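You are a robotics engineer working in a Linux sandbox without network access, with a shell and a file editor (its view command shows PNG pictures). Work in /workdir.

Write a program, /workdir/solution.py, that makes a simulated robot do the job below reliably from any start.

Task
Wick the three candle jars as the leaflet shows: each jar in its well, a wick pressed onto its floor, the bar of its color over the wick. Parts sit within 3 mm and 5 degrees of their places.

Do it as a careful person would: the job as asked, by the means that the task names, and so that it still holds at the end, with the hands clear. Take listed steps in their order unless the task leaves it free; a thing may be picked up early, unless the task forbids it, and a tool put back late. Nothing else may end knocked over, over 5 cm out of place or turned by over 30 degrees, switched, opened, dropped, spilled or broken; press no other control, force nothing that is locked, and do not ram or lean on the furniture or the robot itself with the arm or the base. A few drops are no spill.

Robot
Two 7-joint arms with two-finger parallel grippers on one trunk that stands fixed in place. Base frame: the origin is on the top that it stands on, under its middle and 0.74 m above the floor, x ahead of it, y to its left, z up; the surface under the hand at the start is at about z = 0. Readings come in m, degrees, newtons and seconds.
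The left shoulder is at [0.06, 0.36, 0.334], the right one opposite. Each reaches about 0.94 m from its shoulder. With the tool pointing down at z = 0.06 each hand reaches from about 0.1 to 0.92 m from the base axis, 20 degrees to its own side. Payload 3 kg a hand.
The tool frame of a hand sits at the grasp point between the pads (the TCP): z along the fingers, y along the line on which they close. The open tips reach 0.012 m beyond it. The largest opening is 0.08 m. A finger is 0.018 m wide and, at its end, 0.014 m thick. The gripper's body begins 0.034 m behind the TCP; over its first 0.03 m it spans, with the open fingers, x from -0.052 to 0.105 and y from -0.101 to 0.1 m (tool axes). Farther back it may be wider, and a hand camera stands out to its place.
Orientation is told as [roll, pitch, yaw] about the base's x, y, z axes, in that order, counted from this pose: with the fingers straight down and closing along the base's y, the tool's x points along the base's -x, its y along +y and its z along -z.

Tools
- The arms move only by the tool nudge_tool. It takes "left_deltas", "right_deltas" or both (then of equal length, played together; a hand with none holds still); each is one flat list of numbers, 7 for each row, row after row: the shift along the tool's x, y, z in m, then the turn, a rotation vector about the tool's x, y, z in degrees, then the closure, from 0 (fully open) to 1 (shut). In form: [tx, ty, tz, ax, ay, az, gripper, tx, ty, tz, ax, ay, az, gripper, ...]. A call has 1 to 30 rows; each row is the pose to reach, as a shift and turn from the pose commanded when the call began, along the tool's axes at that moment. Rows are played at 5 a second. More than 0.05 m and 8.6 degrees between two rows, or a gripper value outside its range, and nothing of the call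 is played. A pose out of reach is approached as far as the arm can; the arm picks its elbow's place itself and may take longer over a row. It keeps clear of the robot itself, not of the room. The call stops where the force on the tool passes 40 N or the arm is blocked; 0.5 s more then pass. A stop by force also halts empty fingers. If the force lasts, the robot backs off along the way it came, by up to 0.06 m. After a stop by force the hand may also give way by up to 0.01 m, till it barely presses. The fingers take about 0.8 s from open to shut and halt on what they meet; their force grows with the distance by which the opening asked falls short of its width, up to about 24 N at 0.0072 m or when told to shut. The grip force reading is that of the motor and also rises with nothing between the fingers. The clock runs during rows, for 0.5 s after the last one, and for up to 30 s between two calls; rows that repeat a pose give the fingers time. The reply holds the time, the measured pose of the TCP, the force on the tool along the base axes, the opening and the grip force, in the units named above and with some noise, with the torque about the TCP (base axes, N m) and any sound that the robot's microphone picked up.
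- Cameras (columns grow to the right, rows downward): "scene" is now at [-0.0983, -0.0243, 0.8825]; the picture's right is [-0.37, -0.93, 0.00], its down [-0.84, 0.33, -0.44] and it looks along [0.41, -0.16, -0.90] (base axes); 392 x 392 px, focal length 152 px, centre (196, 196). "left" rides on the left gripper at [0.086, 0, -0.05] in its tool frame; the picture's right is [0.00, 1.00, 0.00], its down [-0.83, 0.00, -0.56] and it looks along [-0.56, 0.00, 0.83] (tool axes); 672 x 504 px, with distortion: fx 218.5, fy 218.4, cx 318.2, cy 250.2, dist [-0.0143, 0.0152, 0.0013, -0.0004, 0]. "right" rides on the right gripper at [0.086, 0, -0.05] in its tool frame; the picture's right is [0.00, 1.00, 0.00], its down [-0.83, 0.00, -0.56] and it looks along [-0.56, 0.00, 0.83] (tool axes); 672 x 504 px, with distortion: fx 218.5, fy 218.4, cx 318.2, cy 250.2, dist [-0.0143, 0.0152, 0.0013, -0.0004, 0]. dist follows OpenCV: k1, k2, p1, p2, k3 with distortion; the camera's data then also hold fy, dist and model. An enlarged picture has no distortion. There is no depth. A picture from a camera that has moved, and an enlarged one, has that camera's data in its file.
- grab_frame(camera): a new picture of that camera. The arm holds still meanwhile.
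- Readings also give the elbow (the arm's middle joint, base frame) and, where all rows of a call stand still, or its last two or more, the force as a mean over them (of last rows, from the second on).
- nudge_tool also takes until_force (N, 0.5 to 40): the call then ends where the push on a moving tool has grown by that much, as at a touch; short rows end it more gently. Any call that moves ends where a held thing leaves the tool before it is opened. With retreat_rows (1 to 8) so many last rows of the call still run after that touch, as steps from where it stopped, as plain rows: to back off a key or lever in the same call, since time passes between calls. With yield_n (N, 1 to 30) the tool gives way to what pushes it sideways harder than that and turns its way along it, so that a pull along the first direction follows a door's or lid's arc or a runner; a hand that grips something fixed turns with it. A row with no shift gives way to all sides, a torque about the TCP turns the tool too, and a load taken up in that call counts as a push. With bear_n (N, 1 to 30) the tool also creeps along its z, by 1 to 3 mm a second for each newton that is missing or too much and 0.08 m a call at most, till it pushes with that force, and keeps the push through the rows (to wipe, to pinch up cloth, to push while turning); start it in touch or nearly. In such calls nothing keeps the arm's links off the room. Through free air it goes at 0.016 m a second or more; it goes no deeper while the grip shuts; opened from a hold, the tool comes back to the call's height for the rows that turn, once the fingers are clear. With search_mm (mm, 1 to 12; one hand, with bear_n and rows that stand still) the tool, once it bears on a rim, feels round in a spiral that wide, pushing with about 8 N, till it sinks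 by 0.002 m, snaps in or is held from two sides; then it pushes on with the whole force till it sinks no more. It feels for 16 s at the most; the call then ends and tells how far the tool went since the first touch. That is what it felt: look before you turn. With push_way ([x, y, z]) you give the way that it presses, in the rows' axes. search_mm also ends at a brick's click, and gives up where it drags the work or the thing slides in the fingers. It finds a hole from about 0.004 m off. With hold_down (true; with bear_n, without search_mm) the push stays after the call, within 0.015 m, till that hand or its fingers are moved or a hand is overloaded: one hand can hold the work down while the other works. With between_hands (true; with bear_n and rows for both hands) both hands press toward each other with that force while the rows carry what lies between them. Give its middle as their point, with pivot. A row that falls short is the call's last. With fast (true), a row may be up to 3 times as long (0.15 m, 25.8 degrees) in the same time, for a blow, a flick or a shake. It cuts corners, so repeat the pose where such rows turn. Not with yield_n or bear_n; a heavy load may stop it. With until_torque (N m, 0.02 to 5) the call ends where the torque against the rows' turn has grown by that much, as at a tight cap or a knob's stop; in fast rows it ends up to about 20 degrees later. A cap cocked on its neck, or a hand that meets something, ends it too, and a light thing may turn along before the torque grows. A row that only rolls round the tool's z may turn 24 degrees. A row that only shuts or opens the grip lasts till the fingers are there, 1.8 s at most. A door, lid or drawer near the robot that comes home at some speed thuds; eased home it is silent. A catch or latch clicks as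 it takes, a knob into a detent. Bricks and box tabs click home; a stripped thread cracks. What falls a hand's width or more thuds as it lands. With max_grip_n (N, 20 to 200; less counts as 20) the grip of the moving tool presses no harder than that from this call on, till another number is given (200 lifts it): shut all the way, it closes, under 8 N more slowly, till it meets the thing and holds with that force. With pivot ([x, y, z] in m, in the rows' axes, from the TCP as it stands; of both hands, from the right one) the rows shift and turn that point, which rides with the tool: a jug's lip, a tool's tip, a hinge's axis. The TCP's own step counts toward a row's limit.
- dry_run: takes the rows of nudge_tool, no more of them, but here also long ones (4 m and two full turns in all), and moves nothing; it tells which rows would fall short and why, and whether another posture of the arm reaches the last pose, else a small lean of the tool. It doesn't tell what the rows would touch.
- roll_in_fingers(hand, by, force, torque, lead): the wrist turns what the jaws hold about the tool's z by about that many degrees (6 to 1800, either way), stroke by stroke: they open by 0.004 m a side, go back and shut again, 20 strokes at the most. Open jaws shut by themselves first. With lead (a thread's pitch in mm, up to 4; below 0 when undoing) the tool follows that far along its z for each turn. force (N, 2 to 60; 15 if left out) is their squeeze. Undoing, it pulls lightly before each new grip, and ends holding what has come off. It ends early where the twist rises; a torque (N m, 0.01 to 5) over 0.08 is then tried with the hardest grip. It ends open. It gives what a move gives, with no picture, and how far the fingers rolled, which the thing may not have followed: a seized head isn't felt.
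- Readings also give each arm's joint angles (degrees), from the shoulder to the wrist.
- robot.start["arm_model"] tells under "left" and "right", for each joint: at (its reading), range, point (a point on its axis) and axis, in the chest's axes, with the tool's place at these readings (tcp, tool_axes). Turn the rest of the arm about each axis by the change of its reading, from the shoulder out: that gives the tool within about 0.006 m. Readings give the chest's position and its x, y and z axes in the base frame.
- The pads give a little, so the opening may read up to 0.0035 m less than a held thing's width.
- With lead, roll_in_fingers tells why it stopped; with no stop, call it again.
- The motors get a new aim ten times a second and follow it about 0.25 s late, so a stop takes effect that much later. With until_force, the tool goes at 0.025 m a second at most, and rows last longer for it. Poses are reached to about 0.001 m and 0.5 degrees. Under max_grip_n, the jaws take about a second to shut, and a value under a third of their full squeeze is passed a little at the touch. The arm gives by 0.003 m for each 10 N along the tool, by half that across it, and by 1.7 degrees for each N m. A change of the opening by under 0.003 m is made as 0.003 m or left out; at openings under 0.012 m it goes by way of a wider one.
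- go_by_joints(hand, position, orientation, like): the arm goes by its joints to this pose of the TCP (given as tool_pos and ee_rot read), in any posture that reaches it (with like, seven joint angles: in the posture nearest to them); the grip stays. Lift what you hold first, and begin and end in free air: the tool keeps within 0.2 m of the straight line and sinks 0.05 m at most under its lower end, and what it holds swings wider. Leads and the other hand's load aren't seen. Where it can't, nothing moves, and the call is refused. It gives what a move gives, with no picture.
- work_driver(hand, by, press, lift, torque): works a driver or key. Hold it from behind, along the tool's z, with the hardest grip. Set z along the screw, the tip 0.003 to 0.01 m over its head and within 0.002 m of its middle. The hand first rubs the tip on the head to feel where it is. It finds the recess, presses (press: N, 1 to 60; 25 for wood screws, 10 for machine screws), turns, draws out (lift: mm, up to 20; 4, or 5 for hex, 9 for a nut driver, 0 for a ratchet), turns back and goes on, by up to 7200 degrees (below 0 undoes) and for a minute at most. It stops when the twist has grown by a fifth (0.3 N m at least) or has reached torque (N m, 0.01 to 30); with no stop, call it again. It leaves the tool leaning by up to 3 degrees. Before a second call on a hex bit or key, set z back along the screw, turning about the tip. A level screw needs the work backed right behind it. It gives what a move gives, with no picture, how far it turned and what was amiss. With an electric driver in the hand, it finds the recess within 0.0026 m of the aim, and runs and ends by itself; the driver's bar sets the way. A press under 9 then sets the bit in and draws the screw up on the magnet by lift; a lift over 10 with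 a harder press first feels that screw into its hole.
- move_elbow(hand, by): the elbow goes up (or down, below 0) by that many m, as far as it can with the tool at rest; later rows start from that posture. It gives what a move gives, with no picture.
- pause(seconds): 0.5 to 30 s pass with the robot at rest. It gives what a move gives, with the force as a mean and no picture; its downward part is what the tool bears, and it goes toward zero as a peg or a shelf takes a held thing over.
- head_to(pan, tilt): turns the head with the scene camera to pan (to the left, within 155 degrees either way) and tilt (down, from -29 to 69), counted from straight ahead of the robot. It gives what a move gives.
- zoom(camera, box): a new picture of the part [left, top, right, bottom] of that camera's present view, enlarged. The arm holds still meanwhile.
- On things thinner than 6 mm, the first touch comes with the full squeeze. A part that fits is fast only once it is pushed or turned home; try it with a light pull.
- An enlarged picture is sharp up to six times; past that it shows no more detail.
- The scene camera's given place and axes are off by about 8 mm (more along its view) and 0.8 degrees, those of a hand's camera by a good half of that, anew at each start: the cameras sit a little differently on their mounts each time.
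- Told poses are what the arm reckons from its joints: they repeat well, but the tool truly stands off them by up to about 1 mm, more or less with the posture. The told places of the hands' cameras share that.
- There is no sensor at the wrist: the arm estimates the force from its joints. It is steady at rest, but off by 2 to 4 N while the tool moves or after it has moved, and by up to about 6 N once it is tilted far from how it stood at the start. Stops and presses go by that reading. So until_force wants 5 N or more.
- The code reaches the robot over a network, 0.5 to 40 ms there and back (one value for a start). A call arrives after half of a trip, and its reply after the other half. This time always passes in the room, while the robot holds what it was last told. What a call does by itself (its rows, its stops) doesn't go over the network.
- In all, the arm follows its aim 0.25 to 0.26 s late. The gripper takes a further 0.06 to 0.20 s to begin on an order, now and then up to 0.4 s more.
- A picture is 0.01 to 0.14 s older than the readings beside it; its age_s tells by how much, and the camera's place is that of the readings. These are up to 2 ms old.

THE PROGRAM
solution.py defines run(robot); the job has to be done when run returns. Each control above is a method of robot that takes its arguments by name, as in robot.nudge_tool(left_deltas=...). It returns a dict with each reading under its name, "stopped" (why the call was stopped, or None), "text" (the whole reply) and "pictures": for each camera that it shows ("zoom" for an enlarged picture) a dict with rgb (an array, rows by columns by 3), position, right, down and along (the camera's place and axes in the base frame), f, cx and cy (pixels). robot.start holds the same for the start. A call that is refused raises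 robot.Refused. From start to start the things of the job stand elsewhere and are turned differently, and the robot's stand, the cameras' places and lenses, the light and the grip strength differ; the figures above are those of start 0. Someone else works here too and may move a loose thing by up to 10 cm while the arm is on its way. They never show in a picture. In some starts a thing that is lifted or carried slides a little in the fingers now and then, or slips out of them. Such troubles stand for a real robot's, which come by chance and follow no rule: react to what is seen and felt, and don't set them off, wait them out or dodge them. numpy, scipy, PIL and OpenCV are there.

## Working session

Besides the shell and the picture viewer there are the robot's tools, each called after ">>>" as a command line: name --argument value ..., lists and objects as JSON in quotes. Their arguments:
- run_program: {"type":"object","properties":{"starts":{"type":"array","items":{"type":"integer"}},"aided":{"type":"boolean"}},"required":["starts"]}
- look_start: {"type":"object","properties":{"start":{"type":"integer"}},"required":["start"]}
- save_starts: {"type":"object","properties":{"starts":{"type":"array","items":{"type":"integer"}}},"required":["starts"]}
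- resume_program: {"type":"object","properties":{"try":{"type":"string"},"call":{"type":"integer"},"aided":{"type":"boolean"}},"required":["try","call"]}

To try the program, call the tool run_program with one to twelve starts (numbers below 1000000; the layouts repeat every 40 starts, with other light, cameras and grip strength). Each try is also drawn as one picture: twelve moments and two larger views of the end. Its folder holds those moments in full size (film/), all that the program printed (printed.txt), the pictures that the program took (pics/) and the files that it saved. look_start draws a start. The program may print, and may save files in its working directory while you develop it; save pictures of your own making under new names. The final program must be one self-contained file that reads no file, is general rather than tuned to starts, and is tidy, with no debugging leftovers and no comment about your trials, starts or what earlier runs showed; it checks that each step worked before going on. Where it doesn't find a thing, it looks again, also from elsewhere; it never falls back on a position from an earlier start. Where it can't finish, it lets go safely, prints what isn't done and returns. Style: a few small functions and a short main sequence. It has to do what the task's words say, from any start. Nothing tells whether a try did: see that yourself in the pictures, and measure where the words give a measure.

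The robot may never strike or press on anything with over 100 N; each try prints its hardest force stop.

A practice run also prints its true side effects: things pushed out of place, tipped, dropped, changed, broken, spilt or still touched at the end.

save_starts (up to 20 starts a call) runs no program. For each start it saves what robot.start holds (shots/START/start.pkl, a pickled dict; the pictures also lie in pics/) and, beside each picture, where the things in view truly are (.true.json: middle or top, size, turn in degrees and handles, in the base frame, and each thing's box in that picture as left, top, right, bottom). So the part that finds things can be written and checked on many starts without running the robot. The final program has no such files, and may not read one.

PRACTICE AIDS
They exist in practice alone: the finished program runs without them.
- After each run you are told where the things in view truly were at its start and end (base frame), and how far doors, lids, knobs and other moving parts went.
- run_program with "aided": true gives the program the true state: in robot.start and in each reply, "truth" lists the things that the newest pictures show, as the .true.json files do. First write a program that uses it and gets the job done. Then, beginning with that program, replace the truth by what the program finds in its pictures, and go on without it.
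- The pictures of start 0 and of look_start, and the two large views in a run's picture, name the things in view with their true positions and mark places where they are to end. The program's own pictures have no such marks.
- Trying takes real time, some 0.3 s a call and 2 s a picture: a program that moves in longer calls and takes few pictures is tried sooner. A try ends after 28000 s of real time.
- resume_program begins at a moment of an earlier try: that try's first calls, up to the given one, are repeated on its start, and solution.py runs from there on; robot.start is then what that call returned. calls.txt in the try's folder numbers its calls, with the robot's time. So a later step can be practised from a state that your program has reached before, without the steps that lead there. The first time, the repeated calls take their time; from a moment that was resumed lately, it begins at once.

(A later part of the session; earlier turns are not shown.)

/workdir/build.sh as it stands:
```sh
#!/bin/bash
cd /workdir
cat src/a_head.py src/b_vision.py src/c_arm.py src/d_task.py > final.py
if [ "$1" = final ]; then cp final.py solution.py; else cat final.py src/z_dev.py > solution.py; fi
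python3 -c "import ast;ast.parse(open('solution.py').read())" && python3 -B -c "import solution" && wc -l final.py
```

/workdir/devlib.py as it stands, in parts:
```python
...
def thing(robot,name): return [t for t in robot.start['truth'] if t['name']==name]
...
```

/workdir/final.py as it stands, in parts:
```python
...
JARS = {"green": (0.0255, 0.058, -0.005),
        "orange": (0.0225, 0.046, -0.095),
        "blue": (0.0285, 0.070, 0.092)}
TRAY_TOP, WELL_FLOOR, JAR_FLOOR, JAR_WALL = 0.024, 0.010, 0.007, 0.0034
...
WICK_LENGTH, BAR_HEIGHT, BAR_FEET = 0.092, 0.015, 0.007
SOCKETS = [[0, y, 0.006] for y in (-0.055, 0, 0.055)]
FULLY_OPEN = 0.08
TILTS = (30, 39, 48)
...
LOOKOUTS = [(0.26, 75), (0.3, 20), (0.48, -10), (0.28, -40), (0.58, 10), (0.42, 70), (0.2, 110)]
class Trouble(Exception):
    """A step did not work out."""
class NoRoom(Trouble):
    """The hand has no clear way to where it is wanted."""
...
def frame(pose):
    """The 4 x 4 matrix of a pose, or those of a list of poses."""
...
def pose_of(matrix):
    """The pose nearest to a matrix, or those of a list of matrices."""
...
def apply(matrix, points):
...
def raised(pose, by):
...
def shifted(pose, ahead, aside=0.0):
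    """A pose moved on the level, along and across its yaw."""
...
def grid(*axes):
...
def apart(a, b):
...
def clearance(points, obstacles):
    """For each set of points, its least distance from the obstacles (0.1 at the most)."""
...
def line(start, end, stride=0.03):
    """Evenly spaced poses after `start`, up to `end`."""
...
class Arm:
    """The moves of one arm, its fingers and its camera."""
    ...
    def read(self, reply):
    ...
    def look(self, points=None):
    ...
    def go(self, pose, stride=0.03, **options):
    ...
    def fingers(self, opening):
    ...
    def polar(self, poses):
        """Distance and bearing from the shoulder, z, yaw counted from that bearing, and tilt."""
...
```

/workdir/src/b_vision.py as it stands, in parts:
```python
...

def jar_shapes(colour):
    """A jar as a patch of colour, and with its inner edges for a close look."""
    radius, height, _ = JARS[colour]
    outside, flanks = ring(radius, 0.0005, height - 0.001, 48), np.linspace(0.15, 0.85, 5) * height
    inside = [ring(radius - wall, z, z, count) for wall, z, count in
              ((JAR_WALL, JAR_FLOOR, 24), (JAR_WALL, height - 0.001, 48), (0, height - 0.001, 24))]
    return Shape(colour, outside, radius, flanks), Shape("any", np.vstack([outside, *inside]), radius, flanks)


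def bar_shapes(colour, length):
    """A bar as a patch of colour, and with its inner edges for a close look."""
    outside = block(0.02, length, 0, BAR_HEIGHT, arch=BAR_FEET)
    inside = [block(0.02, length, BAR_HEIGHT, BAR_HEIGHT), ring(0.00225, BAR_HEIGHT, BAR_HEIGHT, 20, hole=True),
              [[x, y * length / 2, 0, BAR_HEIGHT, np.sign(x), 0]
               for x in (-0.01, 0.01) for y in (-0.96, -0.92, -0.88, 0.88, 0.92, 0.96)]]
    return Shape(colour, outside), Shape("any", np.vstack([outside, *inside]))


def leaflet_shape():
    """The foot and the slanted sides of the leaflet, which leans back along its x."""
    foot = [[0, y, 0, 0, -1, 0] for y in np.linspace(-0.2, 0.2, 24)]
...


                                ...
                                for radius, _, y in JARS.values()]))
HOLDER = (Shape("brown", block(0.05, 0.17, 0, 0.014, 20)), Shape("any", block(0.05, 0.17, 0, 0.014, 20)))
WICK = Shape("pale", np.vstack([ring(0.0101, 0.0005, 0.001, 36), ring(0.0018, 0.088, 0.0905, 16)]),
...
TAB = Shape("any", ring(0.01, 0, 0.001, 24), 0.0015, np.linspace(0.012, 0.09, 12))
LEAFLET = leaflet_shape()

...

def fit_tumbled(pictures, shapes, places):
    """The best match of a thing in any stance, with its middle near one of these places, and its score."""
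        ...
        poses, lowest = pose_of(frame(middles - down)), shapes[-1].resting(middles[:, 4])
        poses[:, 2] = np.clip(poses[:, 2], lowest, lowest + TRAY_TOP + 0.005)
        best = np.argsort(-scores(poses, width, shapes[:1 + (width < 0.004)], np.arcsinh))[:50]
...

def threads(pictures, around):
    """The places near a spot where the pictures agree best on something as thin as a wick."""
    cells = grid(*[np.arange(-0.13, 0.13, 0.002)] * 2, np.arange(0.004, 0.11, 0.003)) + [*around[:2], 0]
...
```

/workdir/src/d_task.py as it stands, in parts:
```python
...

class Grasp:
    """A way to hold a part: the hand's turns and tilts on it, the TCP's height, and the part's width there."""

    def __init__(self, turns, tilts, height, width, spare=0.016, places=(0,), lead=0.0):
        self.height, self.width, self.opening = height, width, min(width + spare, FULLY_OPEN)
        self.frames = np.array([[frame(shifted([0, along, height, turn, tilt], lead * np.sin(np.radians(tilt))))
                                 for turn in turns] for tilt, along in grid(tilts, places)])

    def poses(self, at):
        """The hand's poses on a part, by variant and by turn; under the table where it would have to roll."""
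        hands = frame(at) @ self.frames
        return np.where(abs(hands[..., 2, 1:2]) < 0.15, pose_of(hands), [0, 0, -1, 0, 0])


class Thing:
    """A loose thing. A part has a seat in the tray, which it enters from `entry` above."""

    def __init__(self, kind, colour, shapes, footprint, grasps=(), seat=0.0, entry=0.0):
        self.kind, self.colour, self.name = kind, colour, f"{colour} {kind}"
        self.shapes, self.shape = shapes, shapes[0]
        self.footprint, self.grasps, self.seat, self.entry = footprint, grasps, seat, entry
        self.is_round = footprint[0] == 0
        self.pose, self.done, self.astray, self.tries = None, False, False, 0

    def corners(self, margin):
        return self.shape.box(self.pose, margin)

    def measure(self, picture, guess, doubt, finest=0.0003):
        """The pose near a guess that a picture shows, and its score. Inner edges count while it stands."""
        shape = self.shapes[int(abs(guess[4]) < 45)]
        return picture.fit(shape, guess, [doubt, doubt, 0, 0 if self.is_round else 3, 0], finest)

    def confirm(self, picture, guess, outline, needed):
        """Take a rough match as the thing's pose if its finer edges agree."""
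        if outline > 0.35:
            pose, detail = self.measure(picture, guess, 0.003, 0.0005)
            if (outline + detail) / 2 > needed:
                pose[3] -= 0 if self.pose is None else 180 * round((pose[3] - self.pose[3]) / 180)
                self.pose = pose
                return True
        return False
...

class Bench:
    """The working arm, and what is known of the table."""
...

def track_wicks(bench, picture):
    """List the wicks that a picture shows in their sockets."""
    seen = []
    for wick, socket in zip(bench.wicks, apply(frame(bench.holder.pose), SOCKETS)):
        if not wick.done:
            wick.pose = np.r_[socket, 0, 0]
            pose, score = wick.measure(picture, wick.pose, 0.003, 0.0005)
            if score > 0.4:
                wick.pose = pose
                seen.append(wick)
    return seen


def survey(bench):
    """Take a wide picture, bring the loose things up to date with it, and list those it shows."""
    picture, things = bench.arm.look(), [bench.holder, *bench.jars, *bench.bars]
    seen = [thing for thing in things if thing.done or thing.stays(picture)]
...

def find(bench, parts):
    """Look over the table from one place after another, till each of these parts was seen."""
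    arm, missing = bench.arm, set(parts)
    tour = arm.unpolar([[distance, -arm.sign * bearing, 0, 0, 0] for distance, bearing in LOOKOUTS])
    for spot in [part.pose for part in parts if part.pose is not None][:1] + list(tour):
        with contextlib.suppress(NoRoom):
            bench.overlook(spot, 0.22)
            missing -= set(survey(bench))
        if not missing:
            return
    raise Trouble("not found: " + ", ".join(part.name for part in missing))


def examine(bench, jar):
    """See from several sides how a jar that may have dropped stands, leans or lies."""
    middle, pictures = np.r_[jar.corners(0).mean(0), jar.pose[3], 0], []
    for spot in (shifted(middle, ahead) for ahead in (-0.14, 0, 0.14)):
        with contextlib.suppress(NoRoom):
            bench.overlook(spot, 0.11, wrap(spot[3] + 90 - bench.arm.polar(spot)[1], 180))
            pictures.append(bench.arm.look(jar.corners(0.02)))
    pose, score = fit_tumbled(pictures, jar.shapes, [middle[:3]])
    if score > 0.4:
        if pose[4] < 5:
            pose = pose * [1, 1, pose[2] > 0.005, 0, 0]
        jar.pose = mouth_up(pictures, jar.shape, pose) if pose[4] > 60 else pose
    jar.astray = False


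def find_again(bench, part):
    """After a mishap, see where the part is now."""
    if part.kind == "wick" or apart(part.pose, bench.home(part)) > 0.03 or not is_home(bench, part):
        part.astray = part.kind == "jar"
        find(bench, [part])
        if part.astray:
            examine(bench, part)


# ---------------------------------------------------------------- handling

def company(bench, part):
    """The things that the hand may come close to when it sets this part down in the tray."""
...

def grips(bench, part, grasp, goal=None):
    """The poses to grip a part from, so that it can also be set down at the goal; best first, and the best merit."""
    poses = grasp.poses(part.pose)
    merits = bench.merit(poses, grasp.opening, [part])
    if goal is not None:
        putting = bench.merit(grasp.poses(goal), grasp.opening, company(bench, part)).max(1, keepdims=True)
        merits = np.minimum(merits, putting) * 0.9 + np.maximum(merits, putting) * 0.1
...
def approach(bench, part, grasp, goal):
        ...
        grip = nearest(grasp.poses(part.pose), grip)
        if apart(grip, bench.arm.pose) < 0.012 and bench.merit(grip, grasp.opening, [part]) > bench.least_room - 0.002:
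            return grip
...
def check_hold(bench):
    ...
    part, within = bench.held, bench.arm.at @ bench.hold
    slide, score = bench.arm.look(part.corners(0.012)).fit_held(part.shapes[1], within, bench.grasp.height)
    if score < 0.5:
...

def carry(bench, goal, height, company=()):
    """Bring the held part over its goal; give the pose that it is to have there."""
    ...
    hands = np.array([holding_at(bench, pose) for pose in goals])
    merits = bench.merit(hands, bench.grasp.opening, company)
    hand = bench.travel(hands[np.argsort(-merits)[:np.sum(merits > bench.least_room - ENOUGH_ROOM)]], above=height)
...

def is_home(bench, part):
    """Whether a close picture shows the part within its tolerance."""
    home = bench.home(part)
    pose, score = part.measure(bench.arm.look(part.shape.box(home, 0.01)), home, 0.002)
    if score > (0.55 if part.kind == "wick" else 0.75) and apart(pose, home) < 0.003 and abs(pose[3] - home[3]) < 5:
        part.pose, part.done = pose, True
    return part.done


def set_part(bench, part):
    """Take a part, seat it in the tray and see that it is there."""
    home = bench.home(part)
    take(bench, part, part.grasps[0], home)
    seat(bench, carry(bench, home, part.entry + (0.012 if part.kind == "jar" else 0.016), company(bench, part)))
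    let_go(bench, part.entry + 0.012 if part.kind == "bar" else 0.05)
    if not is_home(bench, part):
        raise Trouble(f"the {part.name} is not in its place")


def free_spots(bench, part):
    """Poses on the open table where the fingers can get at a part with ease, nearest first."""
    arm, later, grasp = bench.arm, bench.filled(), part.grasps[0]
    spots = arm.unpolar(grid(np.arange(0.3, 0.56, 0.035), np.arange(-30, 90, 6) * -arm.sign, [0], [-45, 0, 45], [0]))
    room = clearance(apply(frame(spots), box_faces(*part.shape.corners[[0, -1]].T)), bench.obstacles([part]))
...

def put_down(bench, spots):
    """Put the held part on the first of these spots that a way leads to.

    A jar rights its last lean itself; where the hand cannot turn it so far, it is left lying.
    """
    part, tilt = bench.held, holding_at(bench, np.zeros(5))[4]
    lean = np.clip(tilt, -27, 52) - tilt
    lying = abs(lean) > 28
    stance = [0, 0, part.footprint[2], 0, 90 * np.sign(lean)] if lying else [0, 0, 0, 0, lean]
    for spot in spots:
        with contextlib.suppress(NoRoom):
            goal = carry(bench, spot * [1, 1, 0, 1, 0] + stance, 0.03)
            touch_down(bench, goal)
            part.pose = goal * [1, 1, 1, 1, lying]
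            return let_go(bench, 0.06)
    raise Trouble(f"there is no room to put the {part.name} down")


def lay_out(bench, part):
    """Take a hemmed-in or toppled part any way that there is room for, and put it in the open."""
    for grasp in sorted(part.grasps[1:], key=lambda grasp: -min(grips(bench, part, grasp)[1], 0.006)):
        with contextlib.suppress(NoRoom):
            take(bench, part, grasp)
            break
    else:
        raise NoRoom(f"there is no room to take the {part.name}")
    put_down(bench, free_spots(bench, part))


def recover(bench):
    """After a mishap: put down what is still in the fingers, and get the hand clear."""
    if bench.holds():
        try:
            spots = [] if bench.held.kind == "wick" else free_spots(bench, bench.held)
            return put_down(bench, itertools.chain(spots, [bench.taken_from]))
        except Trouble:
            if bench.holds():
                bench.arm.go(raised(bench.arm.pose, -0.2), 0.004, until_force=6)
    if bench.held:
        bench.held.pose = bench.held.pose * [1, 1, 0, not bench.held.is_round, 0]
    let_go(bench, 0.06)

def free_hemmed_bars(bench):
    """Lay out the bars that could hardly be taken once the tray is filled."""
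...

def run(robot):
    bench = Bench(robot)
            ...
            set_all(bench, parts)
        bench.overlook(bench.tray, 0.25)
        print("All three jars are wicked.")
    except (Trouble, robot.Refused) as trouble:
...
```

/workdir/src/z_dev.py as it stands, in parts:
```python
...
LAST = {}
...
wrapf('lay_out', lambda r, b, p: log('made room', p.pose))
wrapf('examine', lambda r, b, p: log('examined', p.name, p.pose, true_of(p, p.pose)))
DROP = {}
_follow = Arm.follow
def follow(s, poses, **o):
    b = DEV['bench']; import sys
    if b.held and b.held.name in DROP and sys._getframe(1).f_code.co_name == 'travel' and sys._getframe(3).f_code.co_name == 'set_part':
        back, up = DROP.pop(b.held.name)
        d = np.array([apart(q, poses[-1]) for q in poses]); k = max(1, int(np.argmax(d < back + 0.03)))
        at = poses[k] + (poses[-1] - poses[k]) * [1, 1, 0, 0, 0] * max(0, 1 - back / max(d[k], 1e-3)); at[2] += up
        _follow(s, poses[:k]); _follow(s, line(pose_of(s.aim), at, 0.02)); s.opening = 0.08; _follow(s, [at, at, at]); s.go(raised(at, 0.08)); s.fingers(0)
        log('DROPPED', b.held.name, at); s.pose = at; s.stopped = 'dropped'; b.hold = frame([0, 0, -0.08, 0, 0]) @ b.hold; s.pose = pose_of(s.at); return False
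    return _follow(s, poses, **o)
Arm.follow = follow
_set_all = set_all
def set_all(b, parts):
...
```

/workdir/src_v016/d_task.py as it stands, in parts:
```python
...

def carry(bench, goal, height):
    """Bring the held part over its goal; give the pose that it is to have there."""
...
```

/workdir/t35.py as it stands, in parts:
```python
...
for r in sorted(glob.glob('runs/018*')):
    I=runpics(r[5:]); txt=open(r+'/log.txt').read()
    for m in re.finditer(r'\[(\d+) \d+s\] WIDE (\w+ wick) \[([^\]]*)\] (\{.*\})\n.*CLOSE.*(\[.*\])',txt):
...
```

View /workdir/v1.png

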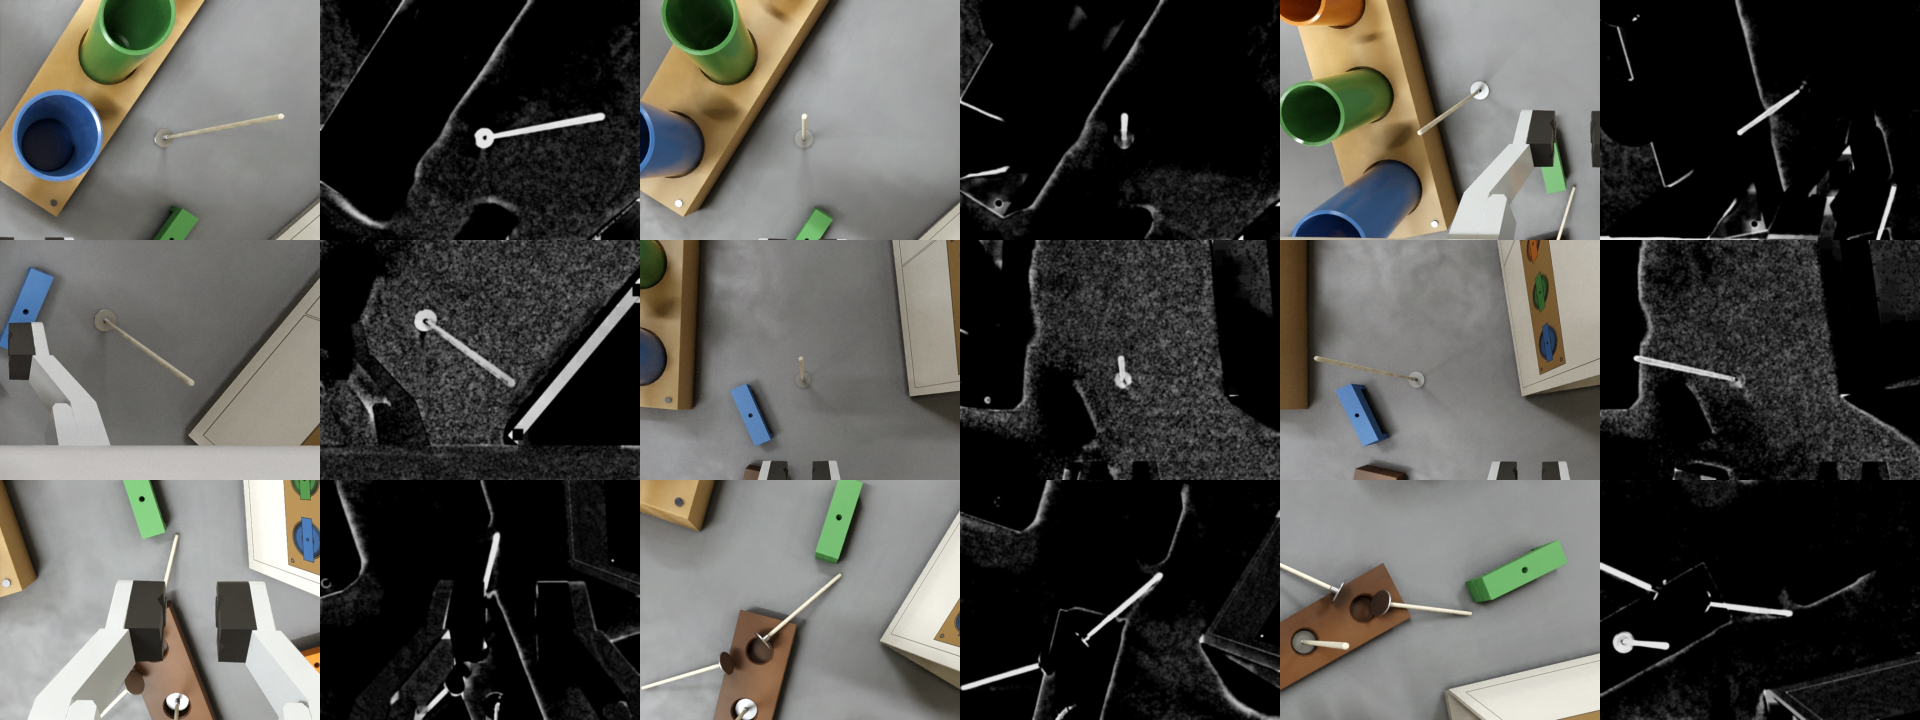

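```bash
cd /workdir && python3 - <<'E'
def sub(f,a,b):
    s=open(f).read(); assert s.count(a)==1,(f,a,s.count(a)); open(f,'w').write(s.replace(a,b))
def between(f,a,b,new):
    s=open(f).read(); i=s.index(a); j=s.index(b,i); open(f,'w').write(s[:i]+new+s[j:])
V='src/b_vision.py'; D='src/d_task.py'
between(V,'def jar_shapes','def leaflet_shape','''def jar_shapes(colour):
    """A jar as a patch of colour, in detail, and as it shows in any stance."""
    radius, height, _ = JARS[colour]
    outside, flanks = ring(radius, 0.0005, height - 0.001, 48), np.linspace(0.15, 0.85, 5) * height
    inside = [ring(radius - wall, z, z, count) for wall, z, count in
              ((JAR_WALL, JAR_FLOOR, 24), (JAR_WALL, height - 0.001, 48), (0, height - 0.001, 24))]
    detail = Shape("any", np.vstack([outside, *inside]), radius, flanks)
    return Shape(colour, outside, radius, flanks), detail, detail


def bar_shapes(colour, length):
    """A bar as a patch of colour, in detail, and as it shows in any stance."""
    outside = block(0.02, length, 0, BAR_HEIGHT, arch=BAR_FEET)
    top = [block(0.02, length, BAR_HEIGHT, BAR_HEIGHT), ring(0.00225, BAR_HEIGHT, BAR_HEIGHT, 20, hole=True)]
    feet = [[x, y * length / 2, 0, BAR_HEIGHT, np.sign(x), 0]
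            for x in (-0.01, 0.01) for y in (-0.96, -0.92, -0.88, 0.88, 0.92, 0.96)]
    return Shape(colour, outside), *(Shape("any", np.vstack([outside, feet, *more])) for more in (top, []))


''')
between(V,'HOLDER = (','LEAFLET = leaflet','''HOLDER = [Shape(colour, block(0.05, 0.17, 0, 0.014, 20)) for colour in ("brown", "any", "any")]
WICK = (Shape("cream", ring(0.0015, 0.001, 0.091, 8), 0.0015, np.linspace(0.005, 0.087, 24)),
        Shape("pale", np.vstack([ring(0.0101, 0.0005, 0.001, 36), ring(0.0018, 0.088, 0.0905, 16)]),
              0.0015, np.linspace(0.012, 0.05, 8)),
        Shape("any", ring(0.01, 0, 0.001, 24), 0.0015, np.linspace(0.012, 0.09, 12)))
''')
sub(V,'def fit_tumbled(pictures, shapes, places):','def fit_tumbled(pictures, shapes, places, highest):')
sub(V,'lowest + TRAY_TOP + 0.005)','lowest + highest)')
sub(V,'''def threads(pictures, around):
    """The places near a spot where the pictures agree best on something as thin as a wick."""''','''def cream_places(pictures, around):
    """The places near a spot where the pictures agree best on the colour of a wick."""''')

between(D,'class Grasp:','class Bench:','''class Grasp:
    """A way to hold a part: the hand's turns and tilts on it, the TCP's height, and the part's width there."""

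    def __init__(self, turns, tilts, height, width, spare=0.016, lead=0.0, places=(0,)):
        self.height, self.width, self.opening = height, width, min(width + spare, FULLY_OPEN)
        self.frames = np.array([[frame(shifted([0, along, height, turn, tilt], lead * np.sin(np.radians(tilt))))
                                 for turn in turns] for tilt, along in grid(tilts, places)])

    def poses(self, at):
        """The hand's poses on a part, by variant and by turn; under the table where it would have to roll."""
        hands = frame(at) @ self.frames
        tips_clear = abs(hands[..., 2, :3]) @ [0.009, 0, 0.012] + 0.0022
        hands[..., 2, 3] += np.clip(tips_clear - hands[..., 2, 3], 0, 0.006)
        return np.where(abs(hands[..., 2, 1:2]) < 0.15, pose_of(hands), [0, 0, -1, 0, 0])


class Thing:
    """A loose thing. A part has a seat in the tray, which it enters from `entry` above."""

    def __init__(self, kind, colour, shapes, footprint, grasps=(), seat=0.0, entry=0.0):
        self.kind, self.colour, self.name = kind, colour, f"{colour} {kind}"
        self.patch, self.shape, self.tumbled = shapes
        self.footprint, self.grasps, self.seat, self.entry = footprint, grasps, seat, entry
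        self.is_round = footprint[0] == 0
        self.pose, self.tries = None, 0
        self.done, self.astray, self.out_of_socket = False, False, False

    def corners(self, margin):
        return self.shape.box(self.pose, margin)

    def measure(self, picture, guess, doubt, finest=0.0003):
        """The pose near a guess that a picture shows, and its score."""
        shape = self.patch if self.out_of_socket or abs(guess[4]) > 45 else self.shape
        return picture.fit(shape, guess, [doubt, doubt, 0, 0 if self.is_round else 3, 0], finest)

    def confirm(self, picture, guess, outline, needed):
        """Take a rough match as the thing's pose if its finer edges agree."""
        if outline > 0.35:
            pose, detail = self.measure(picture, guess, 0.003, 0.0005)
            if (outline + detail) / 2 > (needed if self.is_round or pose[4] else 0.71):
                pose[3] -= 0 if self.pose is None else 180 * round((pose[3] - self.pose[3]) / 180)
                self.pose = pose
                return True
        return False

    def stays(self, picture):
        """Whether a picture shows the thing about where it was."""
        reach = [0.006, 0.006, 0, 0 if self.is_round else 5, 0]
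        return (self.pose is not None and not self.astray
                and self.confirm(picture, *picture.fit(self.patch, self.pose, reach), 0.5))

    def turns_up(self, picture):
        """Whether a picture shows the thing anywhere on the table; one that is astray, in any stance."""
        size, turns = 2 * max(self.footprint[::2]), (0,) if self.is_round else range(0, 180, 12)
        if self.astray:
            pose, score = fit_tumbled([picture], (self.patch, self.tumbled), picture.spots(self.patch, size)[:4], 0.03)
            self.pose = pose if score > 0.6 else self.pose
            return score > 0.6
        standing = self.pose is None or self.pose[2] < 0.005
        return standing and self.confirm(picture, *picture.search(self.patch, size, turns), 0.6)


def make_parts(colour):
    """The jar, wick and bar that belong together.

    The first grasp of each sets it in the tray; the others are for a part that is hemmed in or has toppled.
    """
    radius, height, _ = JARS[colour]
    length, wick_foot, bar_foot = 2 * radius + 0.013, WELL_FLOOR + JAR_FLOOR, WELL_FLOOR + height - BAR_FEET
    around, askew = range(0, 360, 15), [side + skew for side in (90, 270) for skew in (-30, -15, 15, 30)]
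    any_tilt, places = (-15, 0, 15, *TILTS), (0, -0.018, 0.018)
    jar_grasps = [*(Grasp(around, tilts, height - 0.01, 2 * radius)
                    for tilts in ((21, *TILTS), (-52, -42, -20, 0, 67, 77), (-75, -60, 90))),
                  Grasp(around, (105, 120, 135), 0.01, 2 * radius)]
    wick_grasps = [Grasp(around, TILTS, WICK_LENGTH - 0.01, 0.003),
                   *(Grasp(around, (-57, -48, -39, 62, 72, 82), z, 0.003, lead=0.008) for z in (0.05, 0.065))]
    bar_grasps = [*(Grasp((0, 180), tilts, z, length, 0.012, lead) for tilts, z, lead in (
                      (TILTS, 0.018, 0.008), (any_tilt, 0.018, 0.008),
                      ((-43, 66), 0.013, 0.012), ((-90, -75, -60), 0.011, 0.011),
                      ((-133, 156), -0.003, 0.008), ((-180, -165, -148), -0.003, 0.008))),
                  Grasp((90, 270), any_tilt, 0.018, 0.02, 0.016, 0.008, places),
                  Grasp(askew, any_tilt, 0.018, 0.02, 0.028, 0.008, places)]
    return (Thing("jar", colour, jar_shapes(colour), (0, 0, radius), jar_grasps, WELL_FLOOR, TRAY_TOP - WELL_FLOOR),
            Thing("wick", colour, WICK, (0, 0, 0.005), wick_grasps, wick_foot, height - JAR_FLOOR),
            Thing("bar", colour, bar_shapes(colour, length), (0.01, length / 2, 0),
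                  bar_grasps, bar_foot, wick_foot + WICK_LENGTH - bar_foot))


''')
between(D,'def track_wicks','def survey','''def track_wicks(bench, picture):
    """List the wicks that show in their sockets, or where they were last seen."""
    seen = []
    for wick, socket in zip(bench.wicks, apply(frame(bench.holder.pose), SOCKETS)):
        if wick.out_of_socket and not wick.done:
            seen += [wick] if wick.stays(bench.arm.look(wick.corners(0.02))) else []
        elif not wick.done:
            wick.pose = np.r_[socket, 0, 0]
            pose, score = wick.measure(picture, wick.pose, 0.003, 0.0005)
            if score > 0.4:
                wick.pose = pose
                seen.append(wick)
    return seen


''')
between(D,'def find(bench','# ---------------------------------------------------------------- handling','''def find(bench, parts):
    """Look over the table from one place after another, till each of these parts was seen."""
    arm, missing = bench.arm, set(parts)
    tour = arm.unpolar([[distance, -arm.sign * bearing, 0, 0, 0] for distance, bearing in LOOKOUTS])
    for spot in [part.pose for part in parts if part.pose is not None][:1] + list(tour):
        with contextlib.suppress(NoRoom):
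            bench.overlook(spot, 0.22)
            missing -= {part for part in survey(bench) if not part.astray or examine(bench, part, part.pose)}
        if not missing:
            return
    raise Trouble("not found: " + ", ".join(part.name for part in missing))


def views(bench, middle, reach):
    """Pictures from up to three sides of what lies within reach of a point."""
    facing, pictures = np.r_[middle, bench.arm.polar(np.r_[middle, 0, 0])[1], 0], []
    bench.arm.opening = FULLY_OPEN
    for ahead, aside in ((0, -0.14), (0.09, 0), (0, 0.14), (-0.08, 0), (-0.12, 0.12), (-0.12, -0.12)):
        if len(pictures) < 3:
            with contextlib.suppress(NoRoom):
                bench.overlook(shifted(facing, ahead, aside), 0.14)
                pictures.append(bench.arm.look(grid((-reach, reach), (-reach, reach), (0, 0.07)) + [*middle[:2], 0]))
    return pictures


def examine(bench, part, near):
    """See how a part that is astray stands, leans or lies near a pose; tell whether it is there."""
    middle, is_wick = part.shape.box(near, 0).mean(0), part.kind == "wick"
    pictures = views(bench, middle, 0.1 if is_wick else 0.055)
    places = grid(middle[:1], middle[1:2], [middle[2], middle[2], 0.01, 0.04, 0.07])
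    if is_wick and pictures:
        places = cream_places(pictures, middle)
        places = places[clearance(places[:, None], bench.obstacles([part])) > 0.003][:300]
    pose, score = fit_tumbled(pictures, (part.patch, part.tumbled), places, 0.08 if len(pictures) > 1 else 0.03)
    if score > 0.45:
        pose = mouth_up(pictures, part.shape, pose) if part.kind == "jar" and abs(pose[4]) > 60 else pose
        part.pose, part.astray = pose * [1, 1, pose[2] > 0.004, 1, 0] if abs(pose[4]) < 5 else pose, False
    return not part.astray


def find_again(bench, part):
    """After a mishap, see where the part is now."""
    home, part.astray, part.out_of_socket = bench.home(part), True, part.kind == "wick"
    if part.kind == "wick":
        if not any(examine(bench, part, near) for near in (part.pose, home, bench.holder.pose)):
            raise Trouble(f"not found: {part.name}")
    elif apart(part.pose, home) > 0.02 or not (is_home(bench, part) or examine(bench, part, home)):
        find(bench, [part])


''')
sub(D,'''    merits = bench.merit(poses, grasp.opening, [part])
''','''    merits = bench.merit(poses, grasp.opening, company(bench, part, part.pose))
''')
between(D,'def company','def grips','''def company(bench, part, at):
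    """The things that the hand may come close to when it has this part at a pose."""
    on_its_jar = part.kind != "jar" and apart(at, bench.home(part)) < 0.01
    return [part] + [other for other in bench.parts if other.done and on_its_jar]


''')
sub(D,'company(bench, part)).max(1','company(bench, part, goal)).max(1')
sub(D,'''        if apart(grip, bench.arm.pose) < 0.012 and bench.merit(grip, grasp.opening, [part]) > bench.least_room - 0.002:''','''        room = bench.merit(grip, grasp.opening, company(bench, part, part.pose))
        if apart(grip, bench.arm.pose) < 0.012 and room > bench.least_room - 0.002:''')
sub(D,'def carry(bench, goal, height, company=()):','def carry(bench, goal, height):')
sub(D,'bench.merit(hands, bench.grasp.opening, company)','bench.merit(hands, bench.grasp.opening, company(bench, bench.held, goal))')
sub(D,', company(bench, part)))',"))")
sub(D,'fit_held(part.shapes[1],','fit_held(part.shape,')
between(D,'def is_home','def free_spots','''def is_home(bench, part):
    """Whether a close picture shows a jar or a bar within its tolerance."""
    home = bench.home(part)
    pose, score = part.measure(bench.arm.look(part.shape.box(home, 0.01)), home, 0.002)
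    part.done = score > 0.75 and apart(pose, home) < 0.003 and abs(pose[3] - home[3]) < 5
    if part.done:
        part.pose, part.astray = pose, False
    return part.done


def set_part(bench, part):
    """Take a part, seat it in the tray and see that it is there; a wick has been heard to stick by then."""
    home = bench.home(part)
    take(bench, part, part.grasps[0], home)
    seat(bench, carry(bench, home, part.entry + (0.012 if part.kind == "jar" else 0.016)))
    let_go(bench, part.entry + 0.012 if part.kind == "bar" else 0.05)
    if part.kind == "wick":
        part.pose, part.done = home, True
    elif not is_home(bench, part):
        raise Trouble(f"the {part.name} is not in its place")


''')
between(D,'def put_down','def free_hemmed_bars','''def put_down(bench, spots):
    """Put the held part on the first of these spots that a way leads to.

    It is turned as near to upright as the hand can tilt, and tips the last bit onto its side or its foot by itself.
    """
    part = bench.held
    tilts = np.array((-26, 48) if part.kind == "bar" else (-35, 60)) - holding_at(bench, np.zeros(5))[4]
    lean = np.clip(0, *tilts)
    lean = np.clip(np.sign(lean) * 90 * ((abs(lean) + 64) // 90), *tilts)
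    for spot in spots:
        with contextlib.suppress(NoRoom):
            touch_down(bench, carry(bench, np.r_[spot[:2], part.shape.resting(lean), spot[3], lean], 0.03))
            part.pose = part.pose if lean else part.pose * [1, 1, 0, 1, 0]
            return let_go(bench, 0.06)
    raise Trouble(f"there is no room to put the {part.name} down")


def lay_out(bench, part):
    """Take a hemmed-in or toppled part any way that there is room for, and put it in the open."""
    for grasp in sorted(part.grasps[1:], key=lambda grasp: -min(grips(bench, part, grasp)[1], 0.006)):
        with contextlib.suppress(NoRoom):
            take(bench, part, grasp)
            break
    else:
        raise NoRoom(f"there is no room to take the {part.name}")
    put_down(bench, free_spots(bench, part))
    if part.pose[4] or part.kind == "wick":
        find_again(bench, part)


def recover(bench):
    """After a mishap: put down what is still in the fingers, and get the hand clear."""
    if bench.holds():
        try:
            return put_down(bench, itertools.chain(free_spots(bench, bench.held), [bench.taken_from]))
        except Trouble:
            if bench.holds():
                bench.arm.go(raised(bench.arm.pose, -0.2), 0.004, until_force=6)
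    if bench.held:
        bench.held.pose = bench.held.pose * [1, 1, 0, 1, 0]
    let_go(bench, 0.06)


''')
sub(D,'''def run(robot):''','''def check_bars(bench):
    """Look at the bars once more, and set anew any that has been turned or shifted."""
    for bar in bench.bars:
        bench.overlook(bar.pose, 0.15)
        if not is_home(bench, bar):
            find_again(bench, bar)
    set_all(bench, bench.bars)


def run(robot):''')
sub(D,'''        bench.overlook(bench.tray, 0.25)
        print(''','''        check_bars(bench)
        print(''')
Z='src/z_dev.py'
sub(Z,"wrapf('examine', lambda r, b, p: log('examined', p.name, p.pose, true_of(p, p.pose)))","""wrapf('fit_tumbled', lambda r, *a: LAST.update(tumbled=r[1], views=len(a[0])))
wrapf('examine', lambda r, b, p, near: log('examined', r, p.name, p.pose, 'views %d score %.2f' % (LAST['views'], LAST['tumbled']), true_of(p, p.pose)))""")
between(Z,'DROP = {}','Arm.follow = follow','''DROP = {}
_follow = Arm.follow
def follow(s, poses, **o):
    b = DEV['bench']; import sys
    if b.held and b.held.name in DROP and sys._getframe(1).f_code.co_name == 'travel' and sys._getframe(3).f_code.co_name == 'set_part':
        back, up, tilt = DROP.pop(b.held.name)
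        d = np.array([apart(q, poses[-1]) for q in poses]); k = max(1, int(np.argmax(d < back + 0.03)))
        at = poses[k] + (poses[-1] - poses[k]) * [1, 1, 0, 0, 0] * max(0, 1 - back / max(d[k], 1e-3)); at[2] += up; at[4] += tilt
        if tilt: at[2] = up
        _follow(s, poses[:k]); _follow(s, line(pose_of(s.aim), at, 0.02)); s.opening = 0.08; _follow(s, [at, at, at]); s.go(raised(at, 0.08)); s.fingers(0)
        log('DROPPED', b.held.name, at); s.stopped = 'dropped'; b.hold = frame([0, 0, -0.08, 0, 0]) @ b.hold; b.hold = np.linalg.inv(s.at) @ frame([*at[:2], 0, at[3], 0]); return False
    return _follow(s, poses, **o)
''')
E
./build.sh; cat > t36.py <<'E'
from rl import *
for r in sorted(glob.glob('runs/016*'))+['runs/017_start20']:
    I=runpics(r[5:]); txt=open(r+'/log.txt').read(); K=sorted(I); seen=set()
    for m in re.finditer(r'\[(\d+) \d+s\] examined (\w+ jar) \[([^\]]*)\](.*)',txt):
        old=np.array(m[3].split(),float); key=(m[2],round(old[0],2))
        if key in seen: continue
        seen.add(key); k=K.index(int(m[1])); P=[pic(I[n]) for n in K[k-2:k+1]]; t=[x for x in Bench(None).jars if x.name==m[2]][0]
        mid=t.shape.box(old,0).mean(0)+[.005,-.004,.008]
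        q,s=fit_tumbled(P,(t.patch,t.tumbled),grid(mid[:1],mid[1:2],[mid[2],mid[2],.01,.04,.07]),.08)
        q=mouth_up(P,t.shape,q) if abs(q[4])>60 else q
        w=pic(I[K[k-3]]); q1,s1=fit_tumbled([w],(t.patch,t.tumbled),[mid],.03)
        print(r[5:],m[2],'%.2f'%s,'dfoot',np.round((q-old)[:3]*1000,1),'daxis %.1f'%np.degrees(np.arccos(min(1,frame(q)[:3,2]@frame(old)[:3,2]))),'tilt %.0f'%old[4],'wide %.2f'%s1,np.round((t.shape.box(q1,0).mean(0)-t.shape.box(old,0).mean(0))*1000))
E
python3 t36.py
```

```text
1173 final.py
016_start44 green jar 0.64 dfoot [-0.3 -0.6 -0.3] daxis 0.7 tilt 0 wide 0.86 [-2. -5. -6.]
016_start44 blue jar 0.74 dfoot [0.  0.1 0.3] daxis 0.2 tilt 89 wide 0.53 [-2.  0. 45.]
016_start45 green jar 0.78 dfoot [0.9 0.1 0.1] daxis 0.8 tilt 0 wide 0.90 [ -2.  -2. -15.]
016_start45 blue jar 0.73 dfoot [ 0.4 -0.5  0.1] daxis 0.6 tilt 90 wide 0.70 [1. 0. 3.]
016_start45 orange jar 0.85 dfoot [-0.1  0.8  0.1] daxis 0.4 tilt 0 wide 0.91 [-4. -2.  1.]
016_start52 green jar 0.79 dfoot [-0.4  0.1  0. ] daxis 0.9 tilt 0 wide 0.84 [ 0.  0. -1.]
016_start52 orange jar 0.78 dfoot [-0.2  0.2 -0. ] daxis 0.5 tilt 90 wide 0.68 [-2. -7. 34.]
016_start52 blue jar 0.84 dfoot [ 0.4 -0.4 -0.1] daxis 0.5 tilt 0 wide 0.80 [-3. -3.  4.]
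016_start7 green jar 0.81 dfoot [-0.1  0.6  0.2] daxis 0.4 tilt 0 wide 0.88 [ -2.  -3. -16.]
016_start7 orange jar 0.78 dfoot [-0.2  0.1 -0.1] daxis 0.4 tilt 90 wide 0.68 [ 3. -4. 34.]
016_start7 blue jar 0.74 dfoot [-0.  -0.   0.3] daxis 0.4 tilt 90 wide 0.83 [0. 1. 1.]
017_start20 blue jar 0.80 dfoot [0.5 0.  0.1] daxis 0.5 tilt 0 wide 0.88 [-0.  1.  2.]
```

```bash
cd /workdir && python3 - <<'E'
def sub(f,a,b):
    s=open(f).read(); assert s.count(a)==1,(f,a,s.count(a)); open(f,'w').write(s.replace(a,b))
D='src/d_task.py'
sub(D,'''            self.pose = pose if score > 0.6 else self.pose
            return score > 0.6''','''            self.pose = pose if score > 0.5 else self.pose
            return score > 0.5''')
sub(D,'''    if score > 0.45:
        pose = mouth_up''','''    if score > (0.45 if is_wick else 0.55):
        pose = mouth_up''')
E
./build.sh; cat >> solution.py <<'E'
DROP.update({'green wick': (0.13, 0, 0), 'orange wick': (0.15, 0.12, -60), 'blue wick': (0.0, 0.0, 0), 'orange bar': (0.13, 0.07, -58), 'green bar': (0.13, 0.16, -58)})
E
cat > lg.sh <<'E'
#!/bin/bash
# lg.sh RUN startpattern count width
grep -v "dry\|hold slide\|calib\|force on the tool\|survey\|seated" runs/$1/log.txt | awk "/${2:-tray}/{f=1} f" | sed 's/  */ /g; s/polar \[[^]]*\] //; s/\(merit -\?0\.[0-9][0-9][0-9][0-9]\)[0-9]*/\1/; s/ hold \[.*//' | cut -c1-${4:-150} | head -${3:-50}
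E
```

```text
1173 final.py
```

>>> run_program --starts '[6,10]' --aided true

```text
start 6: the program ran to its end; ended at 659 s after 1680 calls; force stops 0; side effects: none; picture: runs/019_start6/film.png
truly, at the start (base frame, m): orange candle jar middle [0.375, 0.181, 0.023], turned 17.0 degrees; orange centering bar middle [0.055, -0.15, 0.008], turned 50.0 degrees; green candle jar middle [0.488, 0.271, 0.029], turned -95.0 degrees; green centering bar middle [0.209, -0.151, 0.008], turned 63.0 degrees; blue candle jar middle [0.307, 0.493, 0.035], turned 79.0 degrees; blue centering bar middle [0.26, 0.073, 0.008], turned -107.0 degrees; leaflet middle [0.609, 0.1, 0.133], turned -121.0 degrees
truly, at the end (base frame, m): orange candle jar middle [0.345, 0.328, 0.033], turned 47.0 degrees; orange centering bar middle [0.055, -0.15, 0.008], turned 50.0 degrees; green candle jar middle [0.281, 0.264, 0.039], turned -128.0 degrees; green centering bar middle [0.209, -0.151, 0.008], turned 63.0 degrees; blue candle jar middle [0.212, 0.196, 0.045], turned 22.0 degrees; blue centering bar middle [0.26, 0.073, 0.008], turned -107.0 degrees; wick middle [0.281, 0.264, 0.063], turned -100.0 degrees; wick middle [0.347, 0.175, 0.006], turned -101.0 degrees; wick middle [0.117, -0.075, 0.052], turned -143.0 degrees; leaflet middle [0.609, 0.1, 0.133], turned -121.0 degrees; wick holder middle [0.161, -0.042, 0.007], turned -143.0 degrees
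Trying again: the arm was held up on its way (stopped in row 1 (left hand): the held thing left the tool; the commanded pose is now the measured one).
Trying again: the arm was held up on its way (dropped).
Trying again: the green wick is not between the fingers.
Trying again: the arm was held up on its way (dropped).
Stopped: not found: orange wick. Not done: orange wick, blue wick, orange bar, green bar, blue bar

start 10: the program ran to its end; ended at 244 s after 168 calls; force stops 0; side effects: none; picture: runs/019_start10/film.png
truly, at the start (base frame, m): orange candle jar middle [0.338, -0.114, 0.023], turned 15.0 degrees; orange centering bar middle [0.547, -0.328, 0.008], turned 62.0 degrees; green candle jar middle [0.257, 0.077, 0.029], turned -177.0 degrees; green centering bar middle [0.697, -0.562, 0.008], turned 100.0 degrees; blue candle jar middle [0.378, -0.207, 0.035], turned -44.0 degrees; blue centering bar middle [0.366, -0.504, 0.008], turned 25.0 degrees; wick middle [0.543, -0.449, 0.052], turned -74.0 degrees; wick middle [0.558, -0.501, 0.052], turned -74.0 degrees; wick middle [0.573, -0.554, 0.052], turned -74.0 degrees; leaflet middle [0.569, -0.064, 0.133], turned -29.0 degrees; wick holder middle [0.558, -0.501, 0.007], turned -74.0 degrees
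truly, at the end (base frame, m): orange candle jar middle [0.238, -0.221, 0.033], turned 15.0 degrees; orange centering bar middle [0.547, -0.328, 0.008], turned 62.0 degrees; green candle jar middle [0.302, -0.284, 0.039], turned 123.0 degrees; green centering bar middle [0.697, -0.562, 0.008], turned 100.0 degrees; blue candle jar middle [0.371, -0.353, 0.045], turned -74.0 degrees; blue centering bar middle [0.366, -0.504, 0.008], turned 25.0 degrees; wick middle [0.543, -0.449, 0.052], turned -74.0 degrees; wick middle [0.395, -0.257, 0.006], turned -77.0 degrees; wick middle [0.302, -0.284, 0.063], turned -46.0 degrees; leaflet middle [0.569, -0.064, 0.133], turned -29.0 degrees; wick holder middle [0.558, -0.501, 0.007], turned -74.0 degrees
Trying again: the arm was held up on its way (dropped).
Trying again: the arm was held up on its way (dropped).
Stopped: not found: orange wick. Not done: orange wick, blue wick, orange bar, green bar, blue bar
```

```bash
cd /workdir && ./lg.sh 019_start6 "HOME blue jar" 40 190; echo =====; ./lg.sh 019_start10 "HOME blue jar" 30 190; grep -c dry runs/019_start6/log.txt; grep dry runs/019_start6/log.txt | cut -d' ' -f4- | sed 's/[0-9]\+/N/g' | sort | uniq -c | sort -rn | head -3 | cut -c1-220
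```

```text
[142 193s] HOME blue jar off mm [0.4 0.6 0. 0. ] score 0.94 e[-0.4 0.8 -0.5]
[145 196s] grip green wick [ 0.2045 -0.0081 0.088 -60. 30. ] merit 0.0139
[152 204s] taken green wick [ 0.2049 -0.0075 0.0369 -59.9494 0. ] score 0.91 e[-0.1 0.5 30.2] w 0.0027
[158 211s] DROPPED green wick [ 0.3459 0.1527 0.1451 -43.1209 29.6 ]
[158 211s] Trying again: the arm was held up on its way (dropped).
[169 222s] examined True green wick [ 0.346 0.1526 0. -134.9747 -0. ] views 3 score 0.70 e[-1. 0.6 -0.8]
[173 232s] grip green wick [ 0.3462 0.1526 0.082 -29.9747 30. ] merit 0.0139
[176 237s] Trying again: the green wick is not between the fingers.
[187 248s] examined True green wick [ 0.3462 0.1525 0. 80.2014 0. ] views 3 score 0.68 e[-0.8 0.5 -0.8]
[191 258s] grip green wick [ 0.3466 0.1526 0.082 -54.7986 30. ] merit 0.0139
[197 266s] taken green wick [ 0.3469 0.1521 0.0311 -54.9 -0. ] score 0.63 e[-0.1 0.1 30.4] w 0.0025
[212 284s] grip orange wick [ 0.1606 -0.041 0.088 -30. 30. ] merit 0.0137
[218 291s] taken orange wick [ 0.1615 -0.0409 0.0361 -30.1997 -0.2002] score 0.82 e[ 0.4 1.2 29.4] w 0.0025
[224 302s] DROPPED orange wick [ 0.337 0.1786 0.12 -12.4732 -29.9824]
[224 302s] Trying again: the arm was held up on its way (dropped).
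[730 304s] examined False orange wick [ 0.337 0.1786 0. -12.4732 -0. ] views 0 score 0.00 e[176. 220.6 -6.8]
[1234 304s] examined False orange wick [ 0.337 0.1786 0. -12.4732 -0. ] views 0 score 0.00 e[176. 220.6 -6.8]
[1678 304s] examined False orange wick [ 0.337 0.1786 0. -12.4732 -0. ] views 0 score 0.00 e[176. 220.6 -6.8]
[1678 304s] Stopped: not found: orange wick. Not done: orange wick, blue wick, orange bar, green bar, blue bar
[1680 659s] end real 2080 s, cpu 399 s
=====
[101 126s] HOME blue jar off mm [0.8 0.2 0. 0. ] score 0.94 e[ 0.5 -1. -0.5]
[104 130s] grip green wick [ 0.5729 -0.5561 0.088 -15. 30. ] merit 0.0139
[110 137s] taken green wick [ 0.5727 -0.5562 0.037 -15.0502 -0.1 ] score 0.81 e[-0.3 -2.2 30.2] w 0.0023
[116 145s] DROPPED green wick [ 0.4183 -0.3445 0.1935 1.7449 29.9562]
[116 145s] Trying again: the arm was held up on its way (dropped).
[127 157s] examined True green wick [ 0.4175 -0.3449 0.0237 123.5845 -0. ] views 3 score 0.74 e[ 0.5 -0.9 -1.1]
[131 166s] grip green wick [ 0.4179 -0.3448 0.1057 3.5845 30. ] merit 0.0139
[137 173s] taken green wick [ 0.4183 -0.3447 0.0533 3.3502 -0.2 ] score 0.52 e[ 1.1 -0.8 28.5] w 0.0023
[152 190s] grip orange wick [ 0.5576 -0.5031 0.088 -15. 30. ] merit 0.0139
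[158 198s] taken orange wick [ 0.5573 -0.5028 0.0357 -14.8497 0. ] score 0.79 e[-0.7 -1.8 29. ] w 0.0023
[164 210s] DROPPED orange wick [ 0.3827 -0.2634 0.12 20.6205 -29.8 ]
[164 210s] Trying again: the arm was held up on its way (dropped).
[166 212s] examined False orange wick [ 0.3827 -0.2634 0. 20.6205 0. ] views 0 score 0.00 e[ 80.7 20.6 -17.8]
[166 212s] examined False orange wick [ 0.3827 -0.2634 0. 20.6205 0. ] views 0 score 0.00 e[ 80.7 20.6 -17.8]
[166 212s] examined False orange wick [ 0.3827 -0.2634 0. 20.6205 0. ] views 0 score 0.00 e[ 80.7 20.6 -17.8]
[166 212s] Stopped: not found: orange wick. Not done: orange wick, blue wick, orange bar, green bar, blue bar
[168 244s] end real 628 s, cpu 253 s
1452
    148  dry left hand would fall short: row N, N, N, N, N, N, N, N, N, N, N, N, N, N, N, N, N, N, N, N, N, N (row N: joint N, N at its end (N is at the shoulder); short by N.N m and N.N degrees; 
    137  dry left hand would fall short: row N, N, N, N, N, N, N, N, N, N, N, N, N, N, N, N, N, N, N, N (row N: joint N, N at its end (N is at the shoulder); short by N.N m and N.N degrees; another 
    129  dry left hand would fall short: row N, N, N, N, N, N, N, N, N, N, N, N, N, N, N, N, N, N, N (row N: joint N, N at its end (N is at the shoulder); short by N.N m and N.N degrees; another post
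```

```bash
cd /workdir && grep dry runs/019_start6/log.txt | sed -n '1,2p;40p;300p' | cut -c1-260; grep -n "^22[2-6]\b" runs/019_start6/calls.txt | cut -c1-200; ls runs/019_start6; python3 - <<'E'
from final import *
import types
for side,pose in (('left',[0.337,0.1786,0.26,-12.47,-30]),('right',[0.3827,-0.2634,0.26,20.6,-30])):
    a=Arm.__new__(Arm); a.sign=1 if side=='left' else -1; a.shoulder=np.array([.06,.36*a.sign,.334]); print(a.wrists(frame([pose]))[1], a.polar(np.array(pose)))
E
```

```text
[227 304s]   dry left hand would fall short: row 3, 4, 5, 6, 7, 8, 9, 10, 11, 12, 13, 14, 15, 16, 17, 18, 19, 20, 21, 22 (row 3: joint 5, 6 at its end (1 is at the shoulder); short by 0.013 m and 6.0 degrees; another 
[228 304s]   dry left hand would fall short: row 3, 4, 5, 6, 7, 8, 9, 10, 11, 12, 13, 14, 15, 16, 17, 18, 19, 20, 21, 22 (row 3: joint 5, 6 at its end (1 is at the shoulder); short by 0.023 m and 6.0 degrees; another 
[266 304s]   dry left hand would fall short: row 3, 4, 5, 6, 7, 8, 9, 10, 11, 12, 13, 14, 15, 16, 17, 18, 19, 20, 21, 22 (row 3: joint 5, 6 at its end (1 is at the shoulder); short by 0.009 m and 4.0 degrees; another 
[526 304s]   dry left hand would fall short: row 3, 4, 5, 6, 7, 8, 9, 10, 11, 12, 13, 14, 15, 16, 17, 18 (row 3: joint 5, 6 at its end (1 is at the shoulder); short by 0.019 m and 6.0 degrees; another posture of the a
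222:222 297.9 s nudge_tool
223:223 300.0 s nudge_tool
224:224 301.5 s nudge_tool
225:225 302.5 s nudge_tool
226:226 304.0 s nudge_tool
calls.txt
film
film.png
log.txt
pics
pics.pkl
printed.txt
solution.py
[0.17245499] [  0.3311117  -33.21973244   0.26        20.74973244 -30.        ]
[0.16899468] [  0.33684841  16.66503099   0.26         3.93496901 -30.        ]
```

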